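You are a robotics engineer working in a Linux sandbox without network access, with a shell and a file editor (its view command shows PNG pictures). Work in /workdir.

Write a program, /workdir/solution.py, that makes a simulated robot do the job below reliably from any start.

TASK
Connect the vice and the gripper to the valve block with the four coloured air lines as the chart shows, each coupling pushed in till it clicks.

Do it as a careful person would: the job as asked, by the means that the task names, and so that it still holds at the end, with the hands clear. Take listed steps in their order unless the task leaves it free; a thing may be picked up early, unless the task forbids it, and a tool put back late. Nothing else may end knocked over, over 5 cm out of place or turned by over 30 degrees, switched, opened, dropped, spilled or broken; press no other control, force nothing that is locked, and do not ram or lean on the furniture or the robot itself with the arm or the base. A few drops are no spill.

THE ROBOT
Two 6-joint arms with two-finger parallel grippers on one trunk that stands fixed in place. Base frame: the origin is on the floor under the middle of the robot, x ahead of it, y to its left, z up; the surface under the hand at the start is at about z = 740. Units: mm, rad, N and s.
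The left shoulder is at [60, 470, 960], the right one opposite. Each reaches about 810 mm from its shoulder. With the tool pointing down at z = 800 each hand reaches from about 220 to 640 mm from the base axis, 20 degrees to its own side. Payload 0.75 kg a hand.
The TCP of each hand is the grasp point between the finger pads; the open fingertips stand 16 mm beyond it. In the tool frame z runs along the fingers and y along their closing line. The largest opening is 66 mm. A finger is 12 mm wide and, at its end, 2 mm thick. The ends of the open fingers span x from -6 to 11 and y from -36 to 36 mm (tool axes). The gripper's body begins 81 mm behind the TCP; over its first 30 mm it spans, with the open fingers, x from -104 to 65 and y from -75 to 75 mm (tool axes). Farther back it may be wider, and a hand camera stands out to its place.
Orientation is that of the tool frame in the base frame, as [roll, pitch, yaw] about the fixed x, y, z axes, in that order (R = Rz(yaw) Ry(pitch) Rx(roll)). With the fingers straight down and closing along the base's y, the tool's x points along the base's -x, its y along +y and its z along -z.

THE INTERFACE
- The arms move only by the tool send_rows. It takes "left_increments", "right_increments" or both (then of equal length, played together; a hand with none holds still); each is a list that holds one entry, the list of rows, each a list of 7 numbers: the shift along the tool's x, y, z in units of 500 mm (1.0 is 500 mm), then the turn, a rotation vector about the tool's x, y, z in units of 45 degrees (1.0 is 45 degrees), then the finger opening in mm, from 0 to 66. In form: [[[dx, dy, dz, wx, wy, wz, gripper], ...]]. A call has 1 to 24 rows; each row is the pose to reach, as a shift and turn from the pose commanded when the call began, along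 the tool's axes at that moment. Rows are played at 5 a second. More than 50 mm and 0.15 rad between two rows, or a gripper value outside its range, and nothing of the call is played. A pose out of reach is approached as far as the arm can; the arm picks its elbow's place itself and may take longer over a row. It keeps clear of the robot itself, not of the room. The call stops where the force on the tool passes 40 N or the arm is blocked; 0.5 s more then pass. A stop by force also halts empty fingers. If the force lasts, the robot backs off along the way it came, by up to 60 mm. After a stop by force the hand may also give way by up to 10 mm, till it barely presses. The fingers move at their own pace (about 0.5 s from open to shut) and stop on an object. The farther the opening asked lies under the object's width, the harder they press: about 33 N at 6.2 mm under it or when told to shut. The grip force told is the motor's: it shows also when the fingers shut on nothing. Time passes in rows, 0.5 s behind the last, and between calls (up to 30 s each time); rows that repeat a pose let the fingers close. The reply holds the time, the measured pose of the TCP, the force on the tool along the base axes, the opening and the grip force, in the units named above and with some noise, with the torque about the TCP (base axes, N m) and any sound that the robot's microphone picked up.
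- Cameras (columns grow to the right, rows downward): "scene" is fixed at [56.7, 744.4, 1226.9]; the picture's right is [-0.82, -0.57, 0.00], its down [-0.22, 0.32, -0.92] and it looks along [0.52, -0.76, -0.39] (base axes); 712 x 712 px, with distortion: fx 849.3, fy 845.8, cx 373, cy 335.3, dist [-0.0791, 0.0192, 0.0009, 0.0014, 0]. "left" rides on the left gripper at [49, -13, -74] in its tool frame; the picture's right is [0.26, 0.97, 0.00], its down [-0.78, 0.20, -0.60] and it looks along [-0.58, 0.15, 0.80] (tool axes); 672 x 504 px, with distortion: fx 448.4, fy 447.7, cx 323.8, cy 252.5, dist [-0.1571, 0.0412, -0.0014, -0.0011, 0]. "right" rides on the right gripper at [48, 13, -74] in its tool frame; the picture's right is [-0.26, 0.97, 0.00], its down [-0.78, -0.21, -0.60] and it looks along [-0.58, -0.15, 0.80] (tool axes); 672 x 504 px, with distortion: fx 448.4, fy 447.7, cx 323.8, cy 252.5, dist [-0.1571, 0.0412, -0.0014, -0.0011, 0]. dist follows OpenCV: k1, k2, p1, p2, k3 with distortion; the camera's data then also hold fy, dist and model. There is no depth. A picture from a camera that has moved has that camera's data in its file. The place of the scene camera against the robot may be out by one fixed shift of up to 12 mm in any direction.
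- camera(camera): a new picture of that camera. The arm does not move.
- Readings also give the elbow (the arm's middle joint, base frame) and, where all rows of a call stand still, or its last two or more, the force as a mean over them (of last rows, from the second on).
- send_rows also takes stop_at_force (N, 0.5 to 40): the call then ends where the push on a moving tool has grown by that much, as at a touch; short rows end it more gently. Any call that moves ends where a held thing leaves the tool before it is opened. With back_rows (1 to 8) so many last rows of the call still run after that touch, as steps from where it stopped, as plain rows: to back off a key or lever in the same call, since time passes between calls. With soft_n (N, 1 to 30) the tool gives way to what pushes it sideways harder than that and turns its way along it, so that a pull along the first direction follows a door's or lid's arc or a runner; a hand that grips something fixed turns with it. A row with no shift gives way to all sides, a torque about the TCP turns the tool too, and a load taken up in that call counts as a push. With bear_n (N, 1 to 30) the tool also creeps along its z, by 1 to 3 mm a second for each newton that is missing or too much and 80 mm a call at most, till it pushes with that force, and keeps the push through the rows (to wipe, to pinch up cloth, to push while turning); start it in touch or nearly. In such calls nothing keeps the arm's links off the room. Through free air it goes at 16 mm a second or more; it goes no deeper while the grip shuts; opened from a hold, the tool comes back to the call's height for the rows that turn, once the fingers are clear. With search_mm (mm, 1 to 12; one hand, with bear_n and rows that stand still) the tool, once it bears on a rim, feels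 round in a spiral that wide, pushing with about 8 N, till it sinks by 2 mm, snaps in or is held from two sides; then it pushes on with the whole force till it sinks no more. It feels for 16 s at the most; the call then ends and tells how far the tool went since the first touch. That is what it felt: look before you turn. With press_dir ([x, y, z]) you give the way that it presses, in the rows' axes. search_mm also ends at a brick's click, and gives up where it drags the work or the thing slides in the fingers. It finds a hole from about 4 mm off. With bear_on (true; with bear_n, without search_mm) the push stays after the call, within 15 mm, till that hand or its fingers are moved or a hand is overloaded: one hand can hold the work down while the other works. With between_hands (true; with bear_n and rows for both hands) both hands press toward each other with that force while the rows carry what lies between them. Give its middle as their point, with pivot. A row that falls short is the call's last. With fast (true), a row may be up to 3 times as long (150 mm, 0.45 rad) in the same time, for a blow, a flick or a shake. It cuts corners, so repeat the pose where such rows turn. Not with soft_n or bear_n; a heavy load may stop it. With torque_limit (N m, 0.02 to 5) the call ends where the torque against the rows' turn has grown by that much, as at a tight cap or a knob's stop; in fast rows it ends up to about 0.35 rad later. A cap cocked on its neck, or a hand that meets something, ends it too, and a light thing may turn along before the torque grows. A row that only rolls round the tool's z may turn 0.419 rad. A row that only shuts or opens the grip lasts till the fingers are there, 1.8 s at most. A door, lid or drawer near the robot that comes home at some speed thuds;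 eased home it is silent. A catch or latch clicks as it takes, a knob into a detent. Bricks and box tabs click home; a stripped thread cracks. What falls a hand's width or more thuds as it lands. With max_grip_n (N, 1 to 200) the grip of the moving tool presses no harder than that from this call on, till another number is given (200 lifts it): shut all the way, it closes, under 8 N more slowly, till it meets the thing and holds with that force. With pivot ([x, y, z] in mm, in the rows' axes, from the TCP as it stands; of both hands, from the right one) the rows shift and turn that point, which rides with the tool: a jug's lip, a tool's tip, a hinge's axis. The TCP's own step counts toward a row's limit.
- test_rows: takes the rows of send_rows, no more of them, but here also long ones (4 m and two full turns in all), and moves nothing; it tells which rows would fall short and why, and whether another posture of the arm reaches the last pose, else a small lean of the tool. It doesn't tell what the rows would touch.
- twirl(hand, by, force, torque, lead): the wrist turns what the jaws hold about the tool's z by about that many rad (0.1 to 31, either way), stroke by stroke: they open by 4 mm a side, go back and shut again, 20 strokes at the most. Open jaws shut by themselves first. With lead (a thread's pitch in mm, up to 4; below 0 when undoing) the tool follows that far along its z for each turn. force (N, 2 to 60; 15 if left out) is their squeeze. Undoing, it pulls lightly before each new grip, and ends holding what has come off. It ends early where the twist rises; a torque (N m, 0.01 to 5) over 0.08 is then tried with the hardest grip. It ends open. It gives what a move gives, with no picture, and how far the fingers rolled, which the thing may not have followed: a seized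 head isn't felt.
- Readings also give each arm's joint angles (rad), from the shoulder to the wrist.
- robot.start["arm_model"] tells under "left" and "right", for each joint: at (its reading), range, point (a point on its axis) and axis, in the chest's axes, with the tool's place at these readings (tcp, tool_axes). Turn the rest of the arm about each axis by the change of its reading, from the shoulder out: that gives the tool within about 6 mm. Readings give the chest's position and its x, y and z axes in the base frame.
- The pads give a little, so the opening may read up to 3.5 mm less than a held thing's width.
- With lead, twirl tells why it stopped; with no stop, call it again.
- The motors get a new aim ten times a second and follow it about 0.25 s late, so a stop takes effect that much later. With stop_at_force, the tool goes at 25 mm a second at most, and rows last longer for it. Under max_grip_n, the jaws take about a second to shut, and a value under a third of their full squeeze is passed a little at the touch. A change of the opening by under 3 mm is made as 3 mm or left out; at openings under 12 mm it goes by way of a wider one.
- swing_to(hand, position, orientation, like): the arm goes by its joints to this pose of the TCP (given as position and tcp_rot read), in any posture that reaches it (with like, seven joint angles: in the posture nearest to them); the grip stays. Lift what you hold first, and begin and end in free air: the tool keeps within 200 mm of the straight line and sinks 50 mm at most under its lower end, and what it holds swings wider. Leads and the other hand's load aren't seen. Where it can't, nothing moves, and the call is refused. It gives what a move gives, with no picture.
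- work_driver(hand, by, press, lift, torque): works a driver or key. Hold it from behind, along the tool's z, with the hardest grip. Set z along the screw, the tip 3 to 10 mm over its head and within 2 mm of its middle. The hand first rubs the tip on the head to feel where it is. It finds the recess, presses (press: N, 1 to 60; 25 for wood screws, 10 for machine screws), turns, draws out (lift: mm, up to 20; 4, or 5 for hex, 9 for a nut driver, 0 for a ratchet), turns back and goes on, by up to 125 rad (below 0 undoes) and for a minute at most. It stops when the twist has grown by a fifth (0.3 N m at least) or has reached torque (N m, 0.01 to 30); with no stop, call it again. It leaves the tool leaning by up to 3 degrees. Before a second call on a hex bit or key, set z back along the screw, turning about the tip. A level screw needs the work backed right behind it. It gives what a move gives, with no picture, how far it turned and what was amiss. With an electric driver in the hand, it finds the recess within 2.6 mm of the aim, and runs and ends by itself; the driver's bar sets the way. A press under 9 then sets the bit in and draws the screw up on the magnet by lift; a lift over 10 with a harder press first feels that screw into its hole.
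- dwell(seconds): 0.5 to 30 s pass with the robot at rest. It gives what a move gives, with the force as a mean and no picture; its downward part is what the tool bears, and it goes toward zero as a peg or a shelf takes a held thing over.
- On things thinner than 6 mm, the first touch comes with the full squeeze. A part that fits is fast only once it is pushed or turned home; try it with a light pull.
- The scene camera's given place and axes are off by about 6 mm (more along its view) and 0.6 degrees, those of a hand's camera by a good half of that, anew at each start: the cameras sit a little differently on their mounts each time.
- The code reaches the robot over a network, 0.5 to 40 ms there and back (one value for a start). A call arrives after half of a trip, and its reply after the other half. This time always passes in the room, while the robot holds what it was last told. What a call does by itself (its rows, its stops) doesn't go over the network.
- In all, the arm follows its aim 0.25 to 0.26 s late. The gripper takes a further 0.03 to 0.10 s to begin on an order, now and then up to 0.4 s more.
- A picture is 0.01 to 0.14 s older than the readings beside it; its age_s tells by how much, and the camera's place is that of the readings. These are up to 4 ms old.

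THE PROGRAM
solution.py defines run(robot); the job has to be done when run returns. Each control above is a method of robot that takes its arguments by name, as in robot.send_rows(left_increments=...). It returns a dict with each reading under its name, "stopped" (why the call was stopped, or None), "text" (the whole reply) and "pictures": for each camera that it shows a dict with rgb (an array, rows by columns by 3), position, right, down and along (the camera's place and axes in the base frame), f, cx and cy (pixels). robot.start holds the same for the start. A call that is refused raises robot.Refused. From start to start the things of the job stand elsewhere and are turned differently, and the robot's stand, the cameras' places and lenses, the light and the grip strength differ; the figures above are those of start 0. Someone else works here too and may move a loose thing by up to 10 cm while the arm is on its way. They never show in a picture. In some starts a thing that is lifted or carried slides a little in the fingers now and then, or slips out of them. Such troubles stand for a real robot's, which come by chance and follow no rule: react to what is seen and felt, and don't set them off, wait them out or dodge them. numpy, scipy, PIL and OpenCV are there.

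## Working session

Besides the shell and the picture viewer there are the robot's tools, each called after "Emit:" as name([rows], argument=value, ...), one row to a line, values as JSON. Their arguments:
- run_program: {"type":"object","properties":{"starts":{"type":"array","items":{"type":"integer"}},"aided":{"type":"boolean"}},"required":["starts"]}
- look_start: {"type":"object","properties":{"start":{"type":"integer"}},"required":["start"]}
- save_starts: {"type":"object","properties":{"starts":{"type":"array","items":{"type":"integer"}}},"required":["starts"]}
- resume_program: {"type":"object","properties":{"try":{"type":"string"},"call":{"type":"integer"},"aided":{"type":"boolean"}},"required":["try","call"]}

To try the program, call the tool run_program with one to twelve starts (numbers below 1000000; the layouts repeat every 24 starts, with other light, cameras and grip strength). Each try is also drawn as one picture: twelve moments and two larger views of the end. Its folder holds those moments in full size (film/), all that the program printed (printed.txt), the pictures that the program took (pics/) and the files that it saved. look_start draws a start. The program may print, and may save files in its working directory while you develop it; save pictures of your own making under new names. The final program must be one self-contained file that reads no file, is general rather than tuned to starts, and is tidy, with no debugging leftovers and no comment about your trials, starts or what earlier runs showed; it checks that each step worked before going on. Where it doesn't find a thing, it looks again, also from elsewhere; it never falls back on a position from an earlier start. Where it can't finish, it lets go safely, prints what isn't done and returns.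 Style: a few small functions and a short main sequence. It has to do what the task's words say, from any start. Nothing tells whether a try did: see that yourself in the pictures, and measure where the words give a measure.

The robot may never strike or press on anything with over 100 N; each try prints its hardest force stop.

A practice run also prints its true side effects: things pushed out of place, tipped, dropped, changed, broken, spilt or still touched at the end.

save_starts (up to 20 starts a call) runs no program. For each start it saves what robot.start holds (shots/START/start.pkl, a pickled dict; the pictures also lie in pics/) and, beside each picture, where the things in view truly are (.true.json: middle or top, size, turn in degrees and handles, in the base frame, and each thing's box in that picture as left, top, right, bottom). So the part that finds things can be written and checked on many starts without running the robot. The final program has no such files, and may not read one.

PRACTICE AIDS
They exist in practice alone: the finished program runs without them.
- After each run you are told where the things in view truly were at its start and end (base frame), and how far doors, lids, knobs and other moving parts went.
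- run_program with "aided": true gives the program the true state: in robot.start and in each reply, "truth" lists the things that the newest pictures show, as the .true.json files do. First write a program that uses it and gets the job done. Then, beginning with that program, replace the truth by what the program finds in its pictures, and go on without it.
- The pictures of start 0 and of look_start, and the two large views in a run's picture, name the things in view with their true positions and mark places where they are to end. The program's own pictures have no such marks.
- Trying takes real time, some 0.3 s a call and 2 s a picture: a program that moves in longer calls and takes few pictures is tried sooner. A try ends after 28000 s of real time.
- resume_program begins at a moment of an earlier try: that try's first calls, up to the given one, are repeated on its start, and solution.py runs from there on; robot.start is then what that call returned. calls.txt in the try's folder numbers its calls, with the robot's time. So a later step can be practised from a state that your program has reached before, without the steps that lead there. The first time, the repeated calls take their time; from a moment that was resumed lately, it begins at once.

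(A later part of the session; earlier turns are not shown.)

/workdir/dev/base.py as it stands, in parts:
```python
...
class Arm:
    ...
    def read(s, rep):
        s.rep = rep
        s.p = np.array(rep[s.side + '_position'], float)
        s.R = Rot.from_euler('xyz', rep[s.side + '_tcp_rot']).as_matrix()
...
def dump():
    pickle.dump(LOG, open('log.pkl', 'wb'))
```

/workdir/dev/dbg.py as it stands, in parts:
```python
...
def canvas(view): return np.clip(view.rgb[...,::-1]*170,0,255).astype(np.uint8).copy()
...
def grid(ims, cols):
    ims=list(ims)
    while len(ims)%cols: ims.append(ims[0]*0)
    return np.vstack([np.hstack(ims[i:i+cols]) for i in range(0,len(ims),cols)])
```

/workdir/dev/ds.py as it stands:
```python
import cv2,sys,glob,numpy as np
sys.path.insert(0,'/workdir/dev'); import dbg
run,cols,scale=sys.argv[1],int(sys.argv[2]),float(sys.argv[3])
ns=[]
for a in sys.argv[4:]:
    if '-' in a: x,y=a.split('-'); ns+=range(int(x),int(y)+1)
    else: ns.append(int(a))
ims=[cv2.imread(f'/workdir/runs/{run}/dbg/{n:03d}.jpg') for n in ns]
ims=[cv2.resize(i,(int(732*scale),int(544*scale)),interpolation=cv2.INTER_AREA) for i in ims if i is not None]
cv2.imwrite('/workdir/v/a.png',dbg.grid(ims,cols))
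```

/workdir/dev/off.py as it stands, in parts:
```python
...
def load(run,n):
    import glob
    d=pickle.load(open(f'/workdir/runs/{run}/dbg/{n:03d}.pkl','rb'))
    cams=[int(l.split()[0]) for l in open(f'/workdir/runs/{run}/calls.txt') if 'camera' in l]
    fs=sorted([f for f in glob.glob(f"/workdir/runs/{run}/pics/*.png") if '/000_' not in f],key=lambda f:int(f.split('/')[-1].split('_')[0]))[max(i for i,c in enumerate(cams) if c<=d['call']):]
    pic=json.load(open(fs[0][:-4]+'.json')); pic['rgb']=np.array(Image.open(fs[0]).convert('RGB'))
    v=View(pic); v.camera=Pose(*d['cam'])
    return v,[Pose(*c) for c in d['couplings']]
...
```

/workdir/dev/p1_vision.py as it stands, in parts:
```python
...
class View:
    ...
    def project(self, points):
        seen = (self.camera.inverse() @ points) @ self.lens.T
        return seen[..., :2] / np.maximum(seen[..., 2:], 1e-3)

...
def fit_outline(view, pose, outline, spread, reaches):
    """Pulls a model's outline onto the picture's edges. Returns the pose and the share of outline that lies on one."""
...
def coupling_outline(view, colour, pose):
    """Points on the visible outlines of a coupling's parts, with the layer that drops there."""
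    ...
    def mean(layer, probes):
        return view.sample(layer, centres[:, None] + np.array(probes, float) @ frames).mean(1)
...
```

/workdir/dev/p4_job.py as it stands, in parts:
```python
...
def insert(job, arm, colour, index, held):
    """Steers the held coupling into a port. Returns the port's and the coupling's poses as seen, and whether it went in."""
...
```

View /workdir/v/a.png

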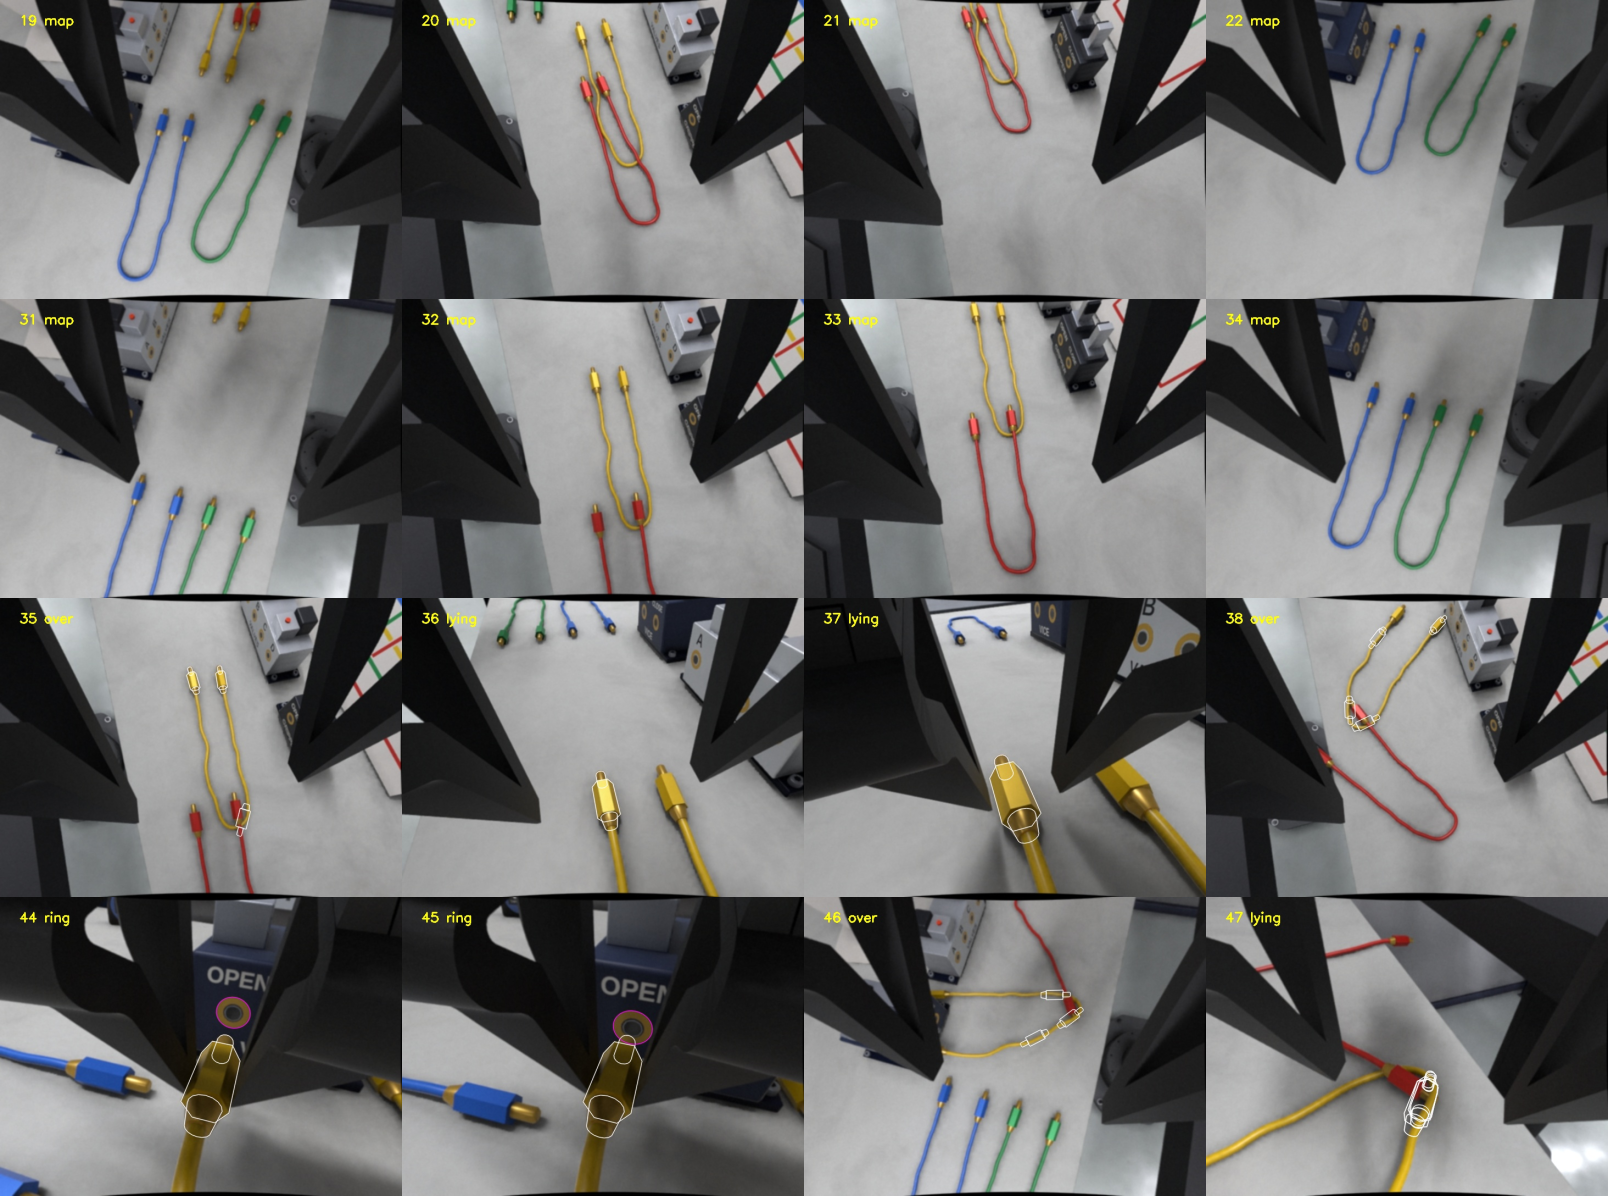

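```bash
cd /workdir; python3 dev/ds.py 028_start32 4 0.55 15-16 19-20 23-24 27-28 31 33 36 40 46 52 55 56
```

```text
(no output)
```

View /workdir/v/a.png

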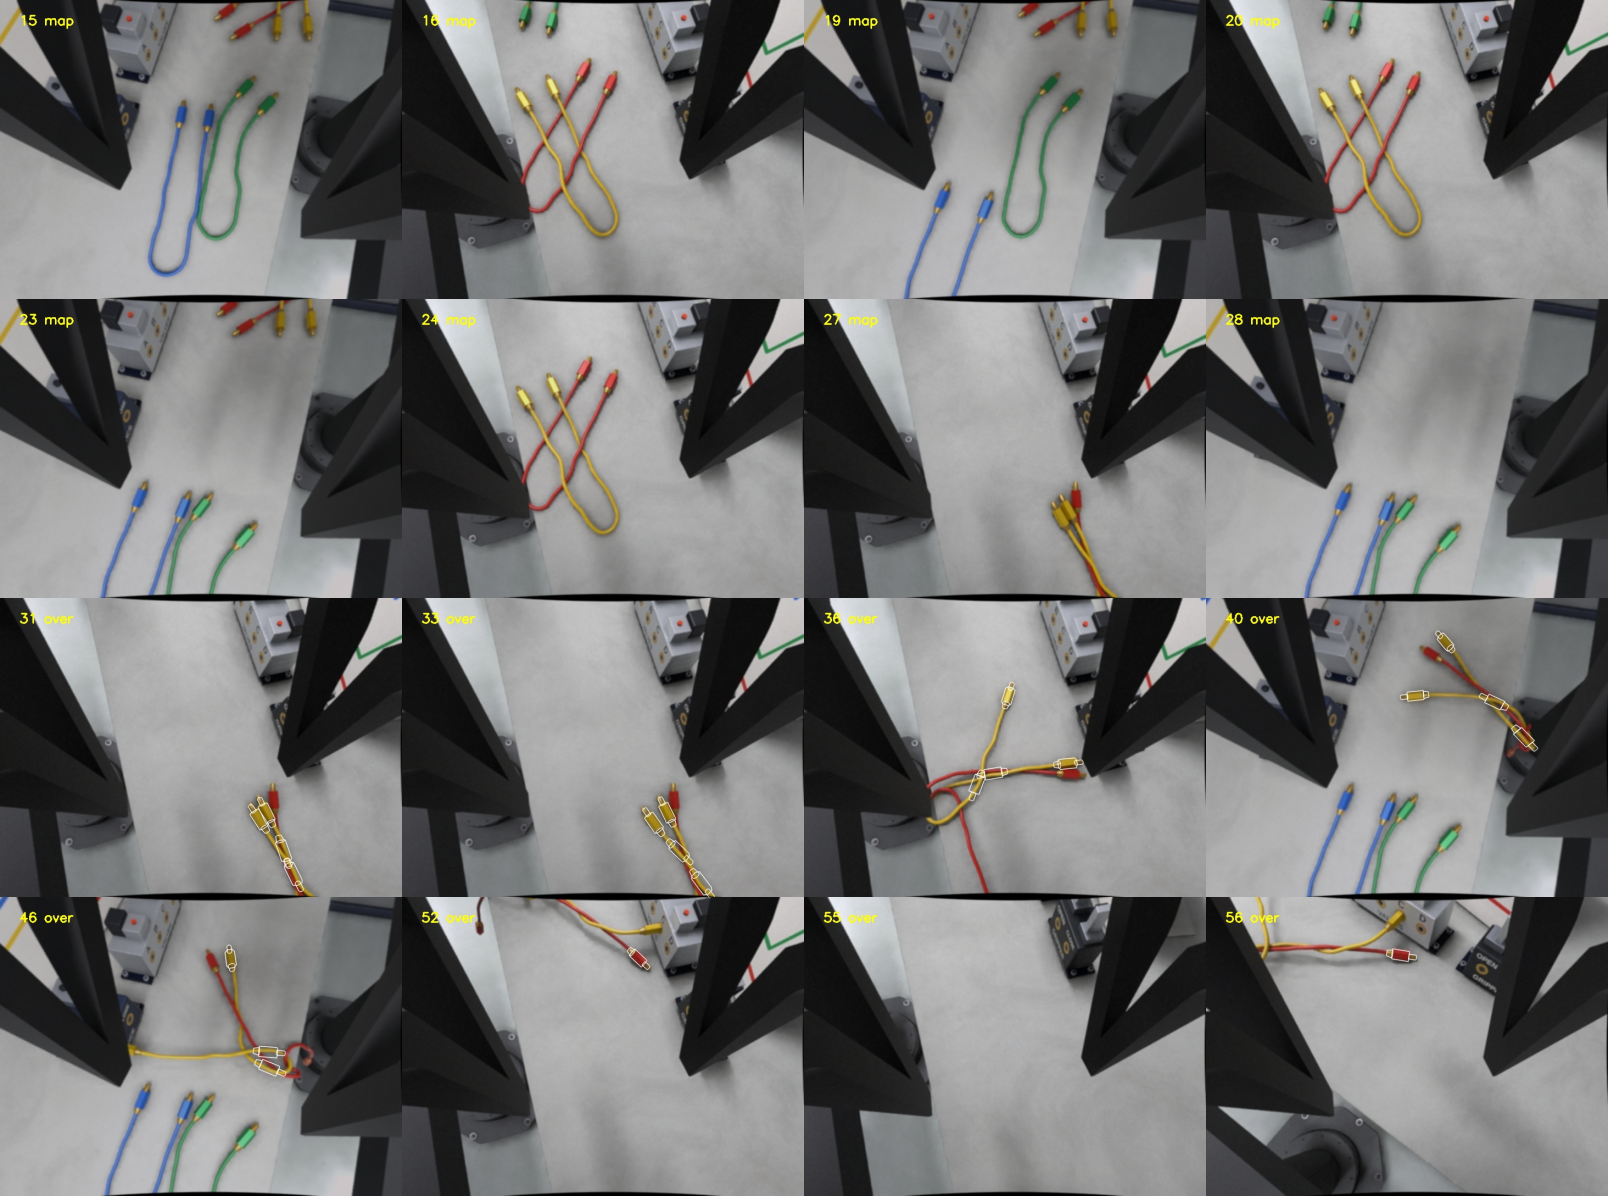

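```bash
cd /workdir; python3 dev/ds.py 028_start44 4 0.55 16-17 20-21 24-25 28-29 32 35 42 44 47 50 59 65; cp v/a.png v/b.png;  python3 dev/ds.py 028_start22 4 0.55 15-16 19-20 23-24 27-28 31 32 47 51 57 58 65 68
```

```text
(no output)
```

View /workdir/v/b.png

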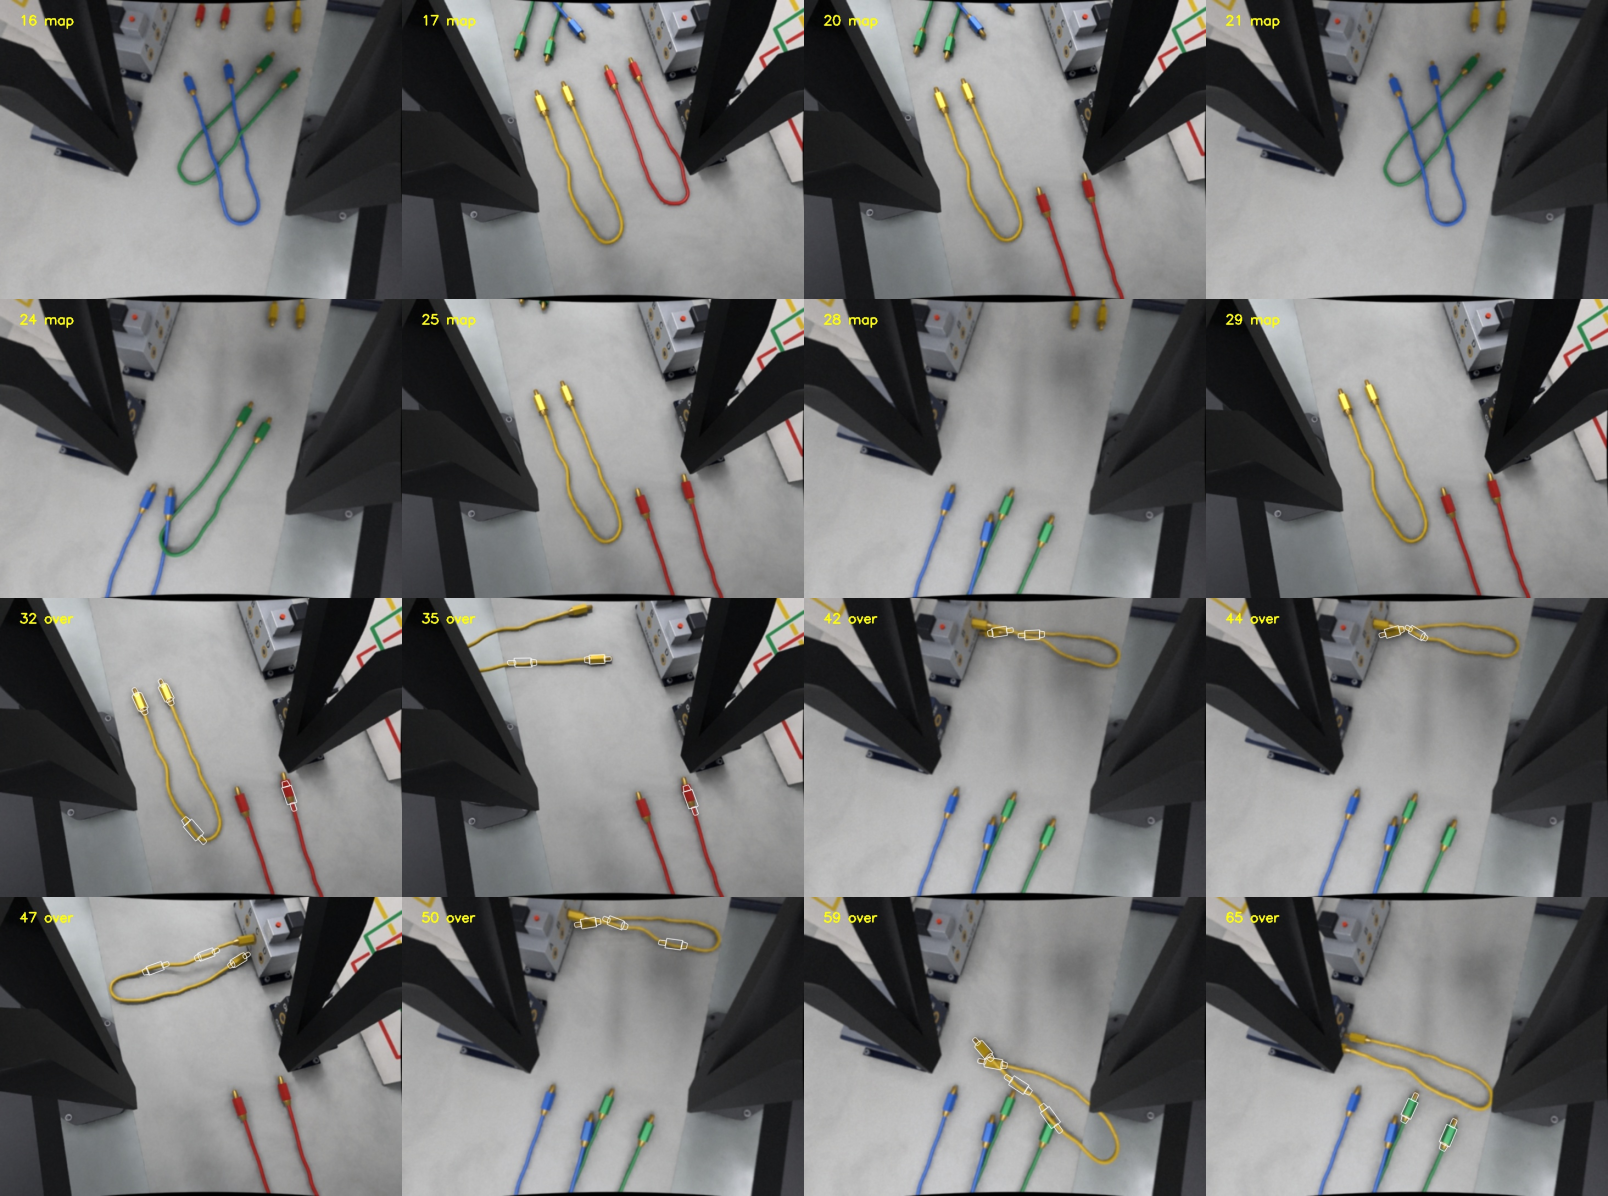

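View /workdir/v/a.png

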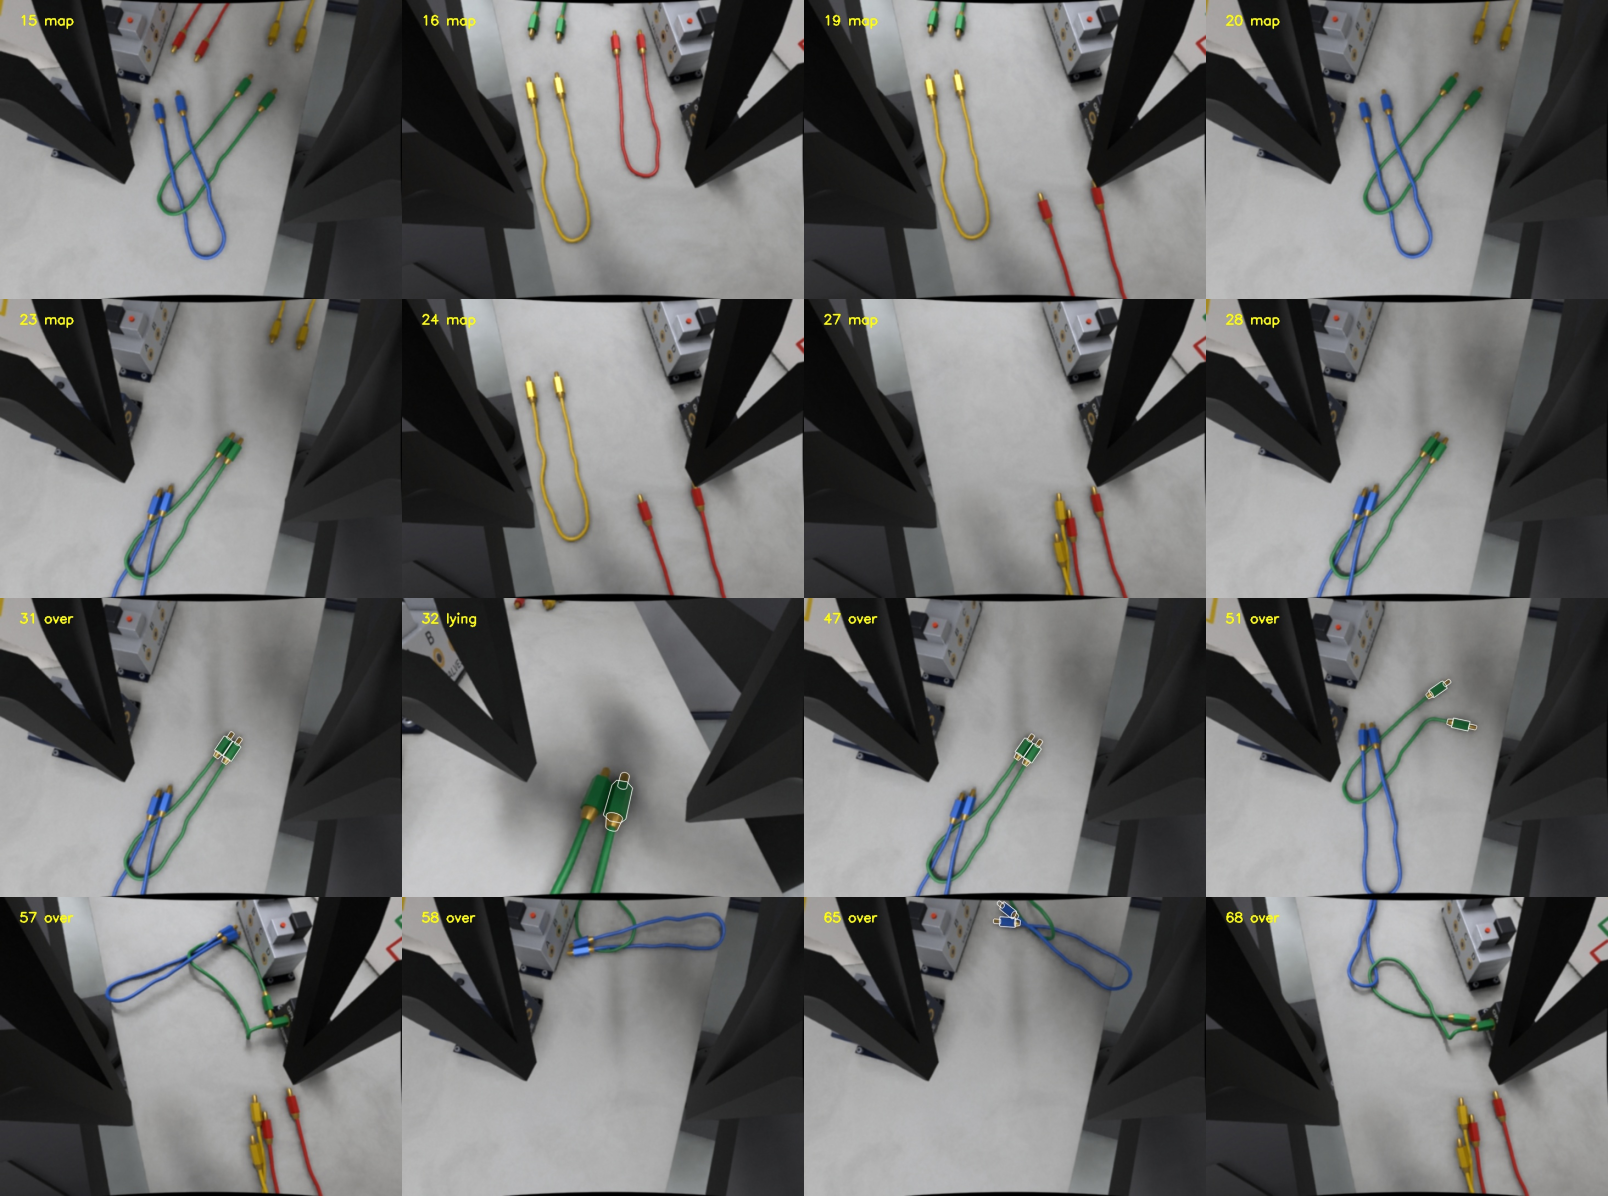

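```bash
cd /workdir; sed -n '/^state 114/,/^state 133/p' runs/028_start22/log.txt | cut -c1-260; echo; sed -n '/^state 160/,/^state 236/p' runs/028_start44/log.txt | grep -v "^    mv.*w[0-9.]*$" | cut -c1-330
```

```text
state 114 green
    mv r t=250.6 [ 290. -380. 1010.] [40.  0. -0.] err [ 0.1 -1.9  0.2] 0.5 F[5.4 1.6 1.8] w66.0
    mv l t=254.3 [ 314.  146. 1063.] [-89.   0. -24.] err [ 1.5 -0.6 -6.3] 0.9 F[-5.2 10.4 -4.7] w66.0
  pic 31 over [([339.0, 73.0, 748.0], -110, 0.87), ([324.0, 79.0, 748.0], -110, 0.87)]
WORK left green [323.6  78.7 747.5] hpr[-110.    0.    0.] gripper OPEN None
    mv l t=257.9 [339. 121. 842.] [-110.    0.    8.] err [-1.  -1.2  0.4] 0.3 F[ 1.5 -1.7  3.9] w66.0
  pic 32 lying [320.4  73.7 742.8] hpr[-108.8   -1.5   -6.6] 0.93
grip 1.32 1.32 False [-36.6   0.7  21.9] hpr[-180.  -18.  168.] best plug 3.81
    mv l t=261.1 [329. 122. 772.] [-109.   12.   18.] err [ 0.8 -0.2  0.9] 0.3 F[-3.8  4.4  3.8] w28.1
    mv l t=262.5 [331. 117. 760.] [-109.   12.   18.] err [0.6 1.2 2.8] 0.2 F[-8.  11.2 15.2] w28.7
    mv l t=263.6 [331. 115. 756.] [-109.   12.   18.] err [0.  3.1 7.3] 0.4 F[-2.1  2.   5.8] w28.4 stopped in row 3 (left hand): the force on the tool passed its limit at 42 N (the readings are from after the stop); the commanded pose is now the measured one
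    mv l t=266.3 [327. 135. 805.] [-109.   12.   18.] err [-0.7 -0.6  0.4] 0.2 F[ 4.3 -6.  -5.4] w28.1
state 124 green
    mv l t=270.3 [ 314.  146. 1063.] [-89.   0. -24.] err [ 1.6  1.1 -4.2] 0.2 F[-6.5 10.  -4.3] w66.0
  pic 33 over [([339.0, 73.0, 748.0], -110, 0.87), ([323.0, 78.0, 748.0], -110, 0.87)]
WORK left green [323.2  77.6 747.5] hpr[-110.    0.    0.] gripper OPEN None
    mv l t=273.7 [339. 120. 842.] [-110.    0.    8.] err [-0.   0.   0.6] 0.4 F[ 0.9 -0.9  2.6] w66.0
  pic 34 lying [320.4  73.9 743.1] hpr[-108.8   -1.2   -6.3] 0.93
grip 1.38 1.38 False [-48.    0.7  25.6] hpr[-180.  -18.  168.] best plug 3.83
    mv l t=276.9 [333. 133. 773.] [-109.   12.   18.] err [ 0.3 -1.7  0.6] 0.6 F[-3.4  3.9  2.9] w28.1
    mv l t=278.2 [334. 129. 761.] [-109.   12.   18.] err [-1.4  1.   2.5] 0.2 F[-6.9  8.   9.9] w28.4
    mv l t=279.5 [335. 127. 756.] [-109.   12.   18.] err [-1.7  2.9  7. ] 0.4 F[-1.3  1.9  5.9] w28.4 stopped in row 3 (left hand): the force on the tool passed its limit at 42 N (the readings are from after the stop); the commanded pose is now the measured o
    mv l t=281.9 [329. 146. 805.] [-109.   12.   18.] err [ 0.6  0.4 -0.9] 0.2 F[ 5.2 -4.8 -4.2] w28.1
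state 133 green

state 160 yellow
  pic 42 over [([439.0, -47.0, 748.0], 14, 0.85), ([499.0, -43.0, 748.0], -160, 0.81)]
WORK left yellow [438.5 -46.6 747.5] hpr[14.  0.  0.] vice OPEN 0
  pic 43 lying [485.8 -45.6 773.9] hpr[12.7  4.7 34.4] 0.64 [485.8 -45.6 773.9] hpr[12.7  4.7 34.4] 0.64 [503.8 -41.5 759.4] hpr[-167.1   -5.9   27.7] 0.83 [503.8 -41.5 759.4] hpr[-167.1   -5.9   27.7] 0.83 [437.2 -53.3 745. ] hpr[ 9.  -1.1 47.5] 0.46 [440.9 -52.4 749.7] hpr[11.8 -2.1 20.6] 0.33
grip 2.05 1.34 False [-15.6   0.   13.9] hpr[ -0.  18. 156.] best plug 9
gripped 4.8 32.8
put 0.42 [436.9 214.2 748.5] hpr[-0.6  0.  -0. ]
    mv l t=336.8 [455. 208. 833.] [-180.  -24.   18.] err [  19.6 -226.   -32.8] 168.4 F[-5.3  7.  -4.9] w4.8 stopped in row 2 (left hand): the force on the tool passed its limit at 40 N (the readings are from after the stop); the commanded pose is now the measured one
state 175 yellow
  pic 44 over [([520.0, -40.0, 748.0], 28, 0.88), ([472.0, -47.0, 748.0], -22, 0.75)]
WORK right yellow [520.1 -39.6 747.5] hpr[28.  0.  0.] vice OPEN None
  pic 45 lying [523.1 -38.7 744.8] hpr[23.8 -2.  -1. ] 0.99
grip 0.73 0.34 True [-5.7  0.  17.5] hpr[ 180.  -25. -168.] best plug 0.73
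  pic 46 lying [524.7 -40.6 746.4] hpr[24.7 -1.7  0. ] 1.0
    mv r t=360.4 [508. -43. 768.] [ 25. -12.  25.] err [-11.4  13.3  18.5] 1.8 F[-5.3 -3.1  9.4] w26.9 stopped in row 6 (right hand): the force on the tool passed its limit at 40 N (the readings are from after the stop); the commanded pose is now the measured one
state 186 yellow
  pic 47 over [([518.0, -39.0, 748.0], 20, 1.0), ([361.0, -23.0, 748.0], 10, 0.66), ([461.0, -15.0, 748.0], 10, 0.64)]
WORK left yellow [518.4 -39.4 747.5] hpr[20.  0.  0.] vice OPEN 0
state 192 yellow
  pic 48 over [([518.0, -40.0, 748.0], 20, 0.88), ([468.0, -51.0, 748.0], -10, 0.76), ([420.0, -43.0, 748.0], 176, 0.76)]
  pic 49 over [([519.0, -40.0, 748.0], 22, 1.0), ([441.0, -68.0, 748.0], 8, 0.65), ([401.0, -78.0, 748.0], -172, 0.64)]
WORK left yellow [518.6 -39.6 747.5] hpr[22.  0.  0.] vice OPEN 0
state 200 yellow
  pic 50 over [([518.0, -40.0, 748.0], 20, 0.88), ([466.0, -51.0, 748.0], -12, 0.77), ([352.0, -26.0, 748.0], 2, 0.69)]
  pic 51 over [([520.0, -38.0, 748.0], 20, 1.0), ([315.0, -24.0, 748.0], -174, 0.69), ([404.0, -78.0, 748.0], -172, 0.69)]
  pic 52 over [([515.0, -307.0, 748.0], -94, 0.65), ([435.0, -309.0, 748.0], -86, 0.66)]
WORK left yellow [466.  -51.1 747.5] hpr[-12.   0.   0.] vice OPEN 0
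  pic 53 lying [488.1 -40.5 770.9] hpr[17.5  9.  -6.4] 0.6 [482.2 -40.3 774.9] hpr[16.6 10.  -8.7] 0.55 [502.9 -40.5 760.1] hpr[19.5  5.3 -4.8] 0.85 [502.9 -40.5 760.1] hpr[19.5  5.3 -4.8] 0.85 [464.  -53.4 746.2] hpr[-4.8 14.8  0.3] 0.19 [465.4 -50.8 746.5] hpr[-9.3  1.3  1.9] 0.14
grip 1.7 0.24 True [-3.2  0.   9.9] hpr[-180.  -18. -156.] best plug 1.7
  pic 54 lying [513.9 -42.1 751.7] hpr[23.2 -1.9 13.3] 0.64 [503.6 -42.3 757.8] hpr[19.6  8.4 20.4] 0.34
gripped 13.4 33.4
    mv l t=428.8 [501. -32. 851.] [ 24. -24.  18.] err [ -9.4  10.5 -63.3] 5.0 F[ 0.   0.5 -0.4] w13.4 stopped in row 9 (left hand): the force on the tool passed its limit at 40 N (the readings are from after the stop); the commanded pose is now the measured one
    mv l t=433.5 [489. 223. 796.] [  0. -24.  18.] err [-2.7 -2.2 -4.6] 0.8 F[-7.9  3.4  2.2] w13.4 heard: pop
  pic 55 held [-1.  -0.7 18.9] hpr[-179.2  -18.2 -150.6] 0.68
  pic 56 ring [ 0.2 -1.4  0.6] 0.83
tip [-18.8   1.4   0.1]
tip [-13.5  -0.8  -1.3]
  pic 57 ring [ 0.2  0.8 -0.1] 0.81
tip [-7.  -5.6  0.1]
tip [-1.5 -0.5 -1.7]
tip [-1.6 -0.8 -2.5]
tip 5 [-1.5 -0.9 -2.5]
tip 10 [-1.6 -1.2 -2.5]
  pic 58 held [-3.1  0.5 22.9] hpr[ 179.7  -14.9 -146.6] 0.73
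PLUG yellow vice OPEN False
put 0.17 [436.9 214.2 748.5] hpr[-0.6  0.   0. ]
state 236 yellow
```

```bash
cd /workdir; sed -n '/^state 177/,/^state 242/p' runs/028_start16/log.txt | grep -v "^    mv.*w[0-9.]*$" | cut -c1-330
```

```text
state 177 yellow
  pic 46 over [([339.0, 108.0, 748.0], -128, 0.85), ([389.0, 158.0, 748.0], 42, 0.74), ([373.0, 73.0, 748.0], -166, 0.68)]
WORK left yellow [338.9 108.1 747.5] hpr[-128.    0.    0.] valve C -24
  pic 47 lying [337.5 106.  748.3] hpr[-127.8    5.9    6. ] 0.4 [337.5 106.  748.3] hpr[-127.8    5.9    6. ] 0.4 [344.8 116.1 762.1] hpr[-131.4    4.1   24.6] 0.39 [344.8 116.1 762.1] hpr[-131.4    4.1   24.6] 0.39 [336.5 105.8 746. ] hpr[-128.5   16.5   25.1] 0.41 [337.2 106.4 746.4] hpr[-128.6   10.7   23.3] 0.44
state 184 yellow
  pic 48 over [([336.0, 103.0, 748.0], 60, 0.71), ([367.0, 74.0, 748.0], -172, 0.73), ([531.0, 216.0, 748.0], -2, 0.65)]
  pic 49 over [([356.0, 65.0, 748.0], -44, 0.71), ([372.0, 68.0, 748.0], -10, 0.7)]
  pic 50 over []
  pic 51 over [([342.0, 106.0, 748.0], -136, 0.81), ([385.0, 146.0, 748.0], -150, 0.71), ([460.0, 187.0, 748.0], 30, 0.73)]
WORK left yellow [366.9  73.6 747.5] hpr[-172.    0.    0.] valve C -24
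  pic 52 lying [355.2  78.2 745.1] hpr[172.1  -0.4  -6.2] 0.35 [355.2  78.2 745.1] hpr[172.1  -0.4  -6.2] 0.35 [356.9  84.3 762. ] hpr[165.2  16.5  23.9] 0.41 [360.9  82.9 760.5] hpr[167.6   4.    2.6] 0.33 [360.7  75.2 742.8] hpr[179.6   0.   29.9] 0.41 [365.6  75.9 747.6] hpr[-178.4    2.    28.4] 0.4
state 198 yellow
  pic 53 over [([340.0, 110.0, 748.0], -132, 0.84), ([359.0, 74.0, 748.0], 178, 0.79), ([378.0, 149.0, 748.0], 50, 0.66)]
  pic 54 over [([357.0, 66.0, 748.0], -42, 0.7), ([380.0, 68.0, 748.0], -168, 0.63)]
  pic 55 over []
WORK left yellow [339.7 109.6 747.5] hpr[-132.    0.    0.] valve C -24
  pic 56 lying [336.4 104.7 746. ] hpr[-128.     6.3   38.1] 0.38 [336.4 104.7 746. ] hpr[-128.     6.3   38.1] 0.38 [345.6 115.7 761.2] hpr[-131.1    7.8   -8.7] 0.33 [345.6 115.7 761.2] hpr[-131.1    7.8   -8.7] 0.33 [336.3 104.7 746.1] hpr[-127.9    6.5   37.8] 0.39 [339.1 108.5 747.6] hpr[-132.4    3.4   26.1] 0.41
state 210 yellow
  pic 57 over [([339.0, 107.0, 748.0], -128, 0.83), ([359.0, 74.0, 748.0], 180, 0.78), ([380.0, 152.0, 748.0], 48, 0.68)]
  pic 58 over [([356.0, 66.0, 748.0], -44, 0.72), ([382.0, 67.0, 748.0], -166, 0.63)]
  pic 59 over []
  pic 60 over [([342.0, 108.0, 748.0], -138, 0.8), ([389.0, 149.0, 748.0], 40, 0.73), ([460.0, 187.0, 748.0], 30, 0.73)]
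WORK left yellow [459.7 187.  747.5] hpr[30.  0.  0.] valve C -24
  pic 61 lying [454.2 215.4 742.2] hpr[45.7  0.3 24. ] 0.39 [453.9 214.4 746.8] hpr[46.   1.1 22.1] 0.38 [487.2 230.8 745.5] hpr[-161.    12.3   -7.2] 0.45 [494.2 233.  747.1] hpr[-162.1    0.4   -9.8] 0.45 [459.7 187.  747.5] hpr[30.  0.  0.] 0.0 [459.7 187.  747.5] hpr[30.  0.  0.] 0.0
state 225 yellow
  pic 62 over [([339.0, 108.0, 748.0], -130, 0.84), ([523.0, 215.0, 748.0], -2, 0.71), ([372.0, 73.0, 748.0], -168, 0.68)]
  pic 63 over [([357.0, 67.0, 748.0], -42, 0.71), ([372.0, 69.0, 748.0], -8, 0.7)]
  pic 64 over []
  pic 65 over [([342.0, 107.0, 748.0], -136, 0.81), ([383.0, 145.0, 748.0], -148, 0.69)]
  pic 66 over [([340.0, 108.0, 748.0], -128, 0.75), ([361.0, 68.0, 748.0], -26, 0.64), ([387.0, 157.0, 748.0], -144, 0.69)]
WORK left yellow [522.6 214.5 747.5] hpr[-2.  0.  0.] valve C -24
  pic 67 lying [498.4 223.7 744.6] hpr[-168.1  -11.2   32. ] 0.39 [501.5 219.1 744.9] hpr[-168.9    2.3   42.4] 0.28 [518.7 220.4 744.7] hpr[ 5.8 13.6 28.1] 0.36 [524.3 220.8 747.9] hpr[ 4.   0.3 26.2] 0.42
state 242 yellow
```

```bash
cd /workdir; cat dev/off.py; cat dev/dbg.py; nproc; free -g | head -2
```

```text
import sys,pickle,json,numpy as np,cv2
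sys.path.insert(0,'/workdir/dev')
G={}
src=''.join(open(f'/workdir/dev/{p}.py').read() for p in ('p1_vision','p2_arm','p3_survey','p4_job'))+'\ndef trace(*a): pass\n'
exec(src,G); globals().update(G)
import dbg
from PIL import Image
np.set_printoptions(suppress=True,precision=2,linewidth=200)
def load(run,n):
    import glob
    d=pickle.load(open(f'/workdir/runs/{run}/dbg/{n:03d}.pkl','rb'))
    cams=[int(l.split()[0]) for l in open(f'/workdir/runs/{run}/calls.txt') if 'camera' in l]
    fs=sorted([f for f in glob.glob(f"/workdir/runs/{run}/pics/*.png") if '/000_' not in f],key=lambda f:int(f.split('/')[-1].split('_')[0]))[max(i for i,c in enumerate(cams) if c<=d['call']):]
    pic=json.load(open(fs[0][:-4]+'.json')); pic['rgb']=np.array(Image.open(fs[0]).convert('RGB'))
    v=View(pic); v.camera=Pose(*d['cam'])
    return v,[Pose(*c) for c in d['couplings']]
def show(p): return f"{p.pos.round(1)} {Rotation.from_matrix(p.rot).as_euler('ZYX',degrees=True).round(1)}"
import cv2, numpy as np
def canvas(view): return np.clip(view.rgb[...,::-1]*170,0,255).astype(np.uint8).copy()
def outline(im, view, pose, parts, k=1, col=(255,255,255)):
    for part in parts:
        uv=view.project(pose@part)*k+(k-1)/2
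        if np.abs(uv).max()>1e4: continue
        h=cv2.convexHull(uv.astype(np.float32))
        cv2.polylines(im,[np.round(h*16).astype(np.int32)],True,col,1,cv2.LINE_AA,4)
def crop(view, pose, parts, size=260, k=2):
    im=cv2.resize(canvas(view),None,fx=k,fy=k,interpolation=cv2.INTER_CUBIC); outline(im,view,pose,parts,k)
    c=view.project(pose@np.array([-4.,0,0]))*k
    return cv2.getRectSubPix(im,(size*k*2//3,size*k),(float(round(c[0])),float(round(c[1]))))[::-1,::-1].copy()
def grid(ims, cols):
    ims=list(ims)
    while len(ims)%cols: ims.append(ims[0]*0)
    return np.vstack([np.hstack(ims[i:i+cols]) for i in range(0,len(ims),cols)])
2
               total        used        free      shared  buff/cache   available
Mem:               3           0           3           0           0           3
```

```bash
cd /workdir; cat > dev/t20.py <<'EOF'
exec(open('/workdir/dev/off.py').read())
import re,glob,time
out=[]
for d in sorted(glob.glob('/workdir/runs/02[78]_*')):
    run=d.split('/')[-1]; colour=None; last=None
    for l in open(d+'/log.txt'):
        if l.startswith('state'): colour=l.split()[2]
        m=re.match(r'  pic (\d+) over (.*)',l)
        if m:
            n=int(m.group(1))
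            if run=='028_start16' and n>100 and colour=='yellow': continue
            found=eval(m.group(2))
            if not found: continue
            v,cs=load(run,n)
            for c,(p,h,s) in zip(cs,found):
                t=time.time()
                pose,share=fit_outline(v,c,lambda tr: coupling_outline(v,colour,tr),(3,3,3,10,4,4),(4,2))
                t=time.time()-t
                px=v.project(c.pos); im=dbg.canvas(v)
                cr=cv2.getRectSubPix(im,(90,90),(float(px[0]),float(px[1])))[::-1,::-1].copy()
                cr=cv2.resize(cr,(100,100)); 
                a=(px-v.project(c@(20,0,0))); a=a/np.linalg.norm(a)
                cv2.circle(cr,(int(50+a[0]*42),int(50+a[1]*42)),3,(255,0,255),-1)
                out.append(dict(run=run,n=n,colour=colour,score=s,share=share,crop=cr,pose=(c.pos,c.rot),t=t))
pickle.dump(out,open('/workdir/dev/cands.pkl','wb'))
print(len(out),np.mean([o['t'] for o in out]))
EOF
time python3 dev/t20.py; cat > dev/t21.py <<'EOF'
import pickle,sys,cv2,numpy as np
sys.path.insert(0,'/workdir/dev'); import dbg
out=pickle.load(open('/workdir/dev/cands.pkl','rb'))
sel=[o for o in out if (o['colour']=='yellow')==(sys.argv[1]=='y')]
sel.sort(key=lambda o:o[sys.argv[2]])
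print(len(sel))
ims=[]
for o in sel[:int(sys.argv[3])]:
    c=o['crop'].copy(); cv2.putText(c,f"{o['score']:.2f} {o[sys.argv[2]]:.2f}",(2,12),0,0.42,(0,0,0),1); ims.append(c)
cv2.imwrite('/workdir/v/a.png',dbg.grid(ims,16))
EOF
python3 dev/t21.py y share 208
```

```text
588 0.014216891762350692
288
real	0m27.101s
user	0m26.543s
sys	0m0.991s
```

View /workdir/v/a.png

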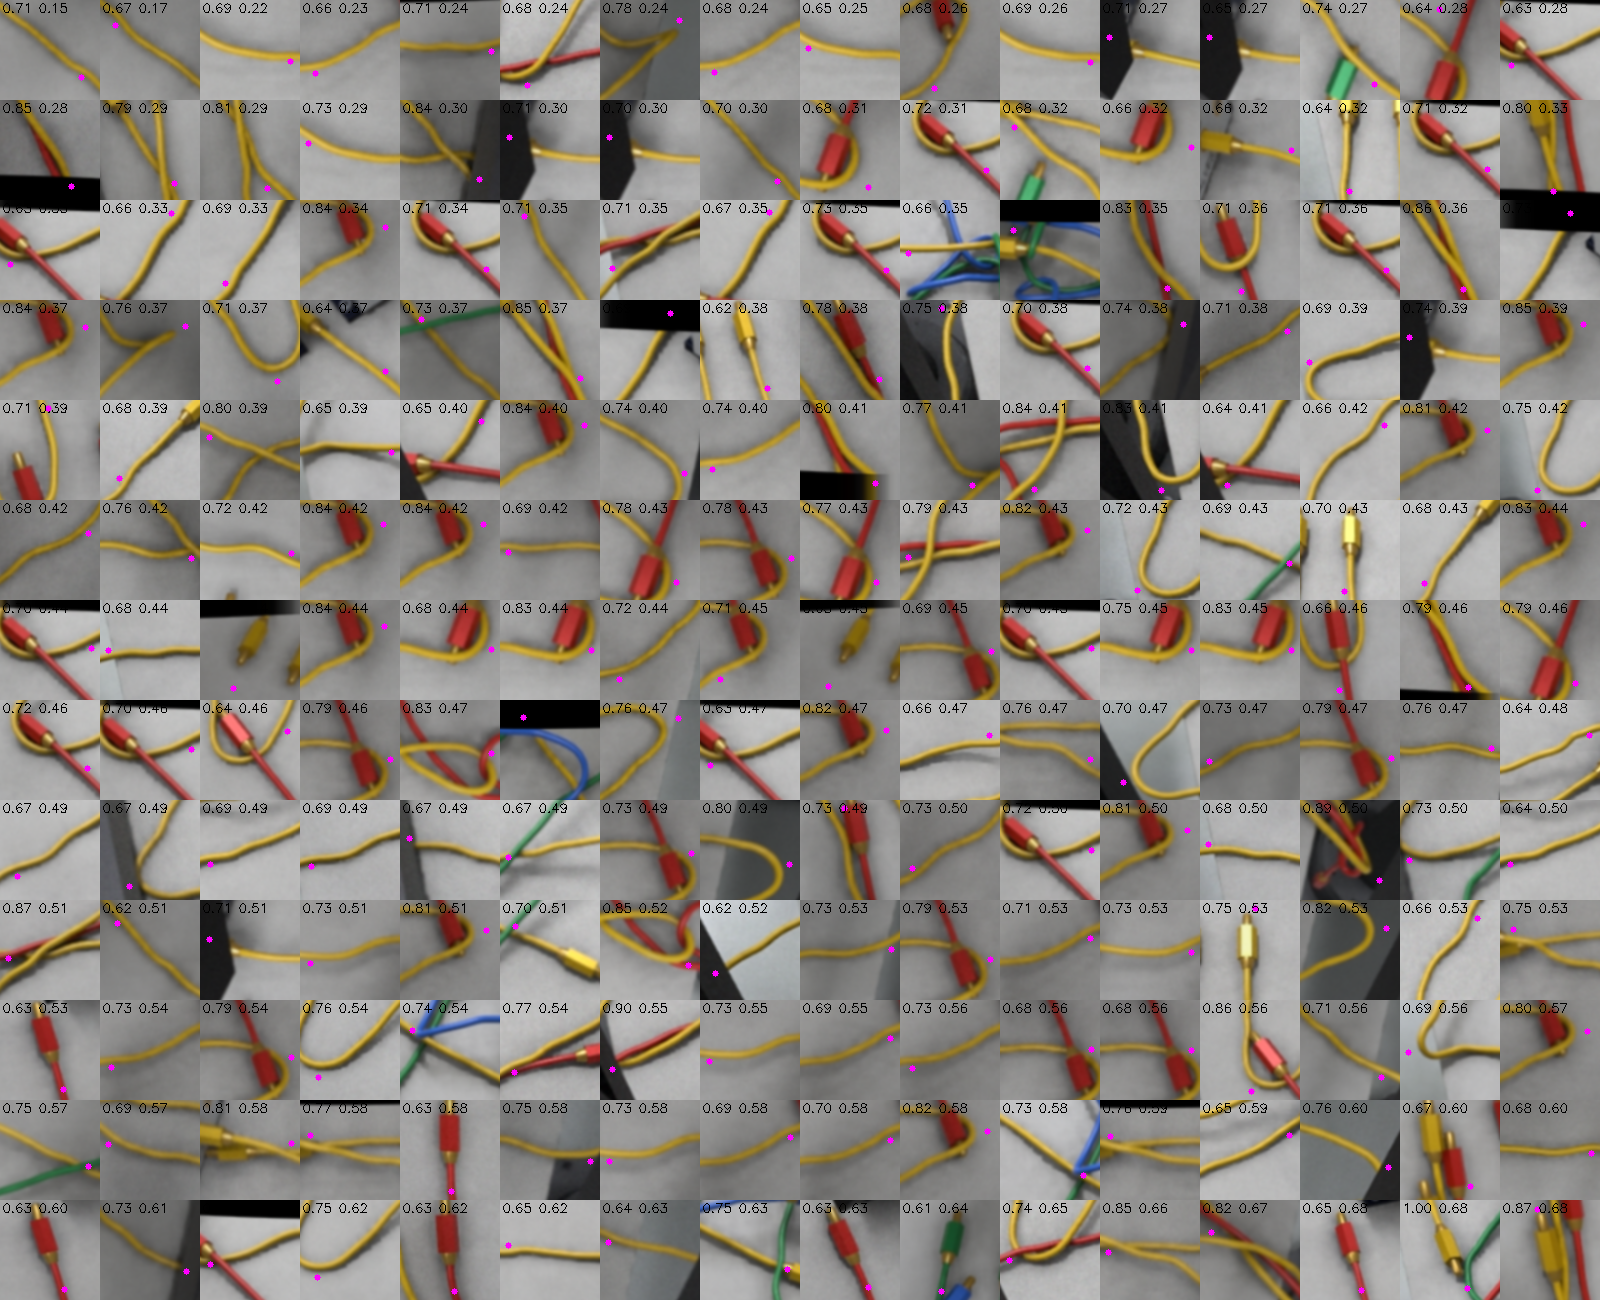

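```bash
cd /workdir; cat > dev/t22.py <<'EOF'
import pickle,sys,cv2,numpy as np
sys.path.insert(0,'/workdir/dev'); import dbg
out=pickle.load(open('/workdir/dev/cands.pkl','rb'))
y=sorted([o for o in out if o['colour']=='yellow'],key=lambda o:o['share'])[208:256]
n=sorted([o for o in out if o['colour']!='yellow'],key=lambda o:o['share'])[:112]
ims=[]
for o in y+n:
    c=o['crop'].copy(); cv2.putText(c,f"{o['colour'][0]}{o['score']:.2f} {o['share']:.2f}",(2,12),0,0.42,(0,0,0),1); ims.append(c)
cv2.imwrite('/workdir/v/a.png',dbg.grid(ims,16))
EOF
python3 dev/t22.py
```

```text
(no output)
```

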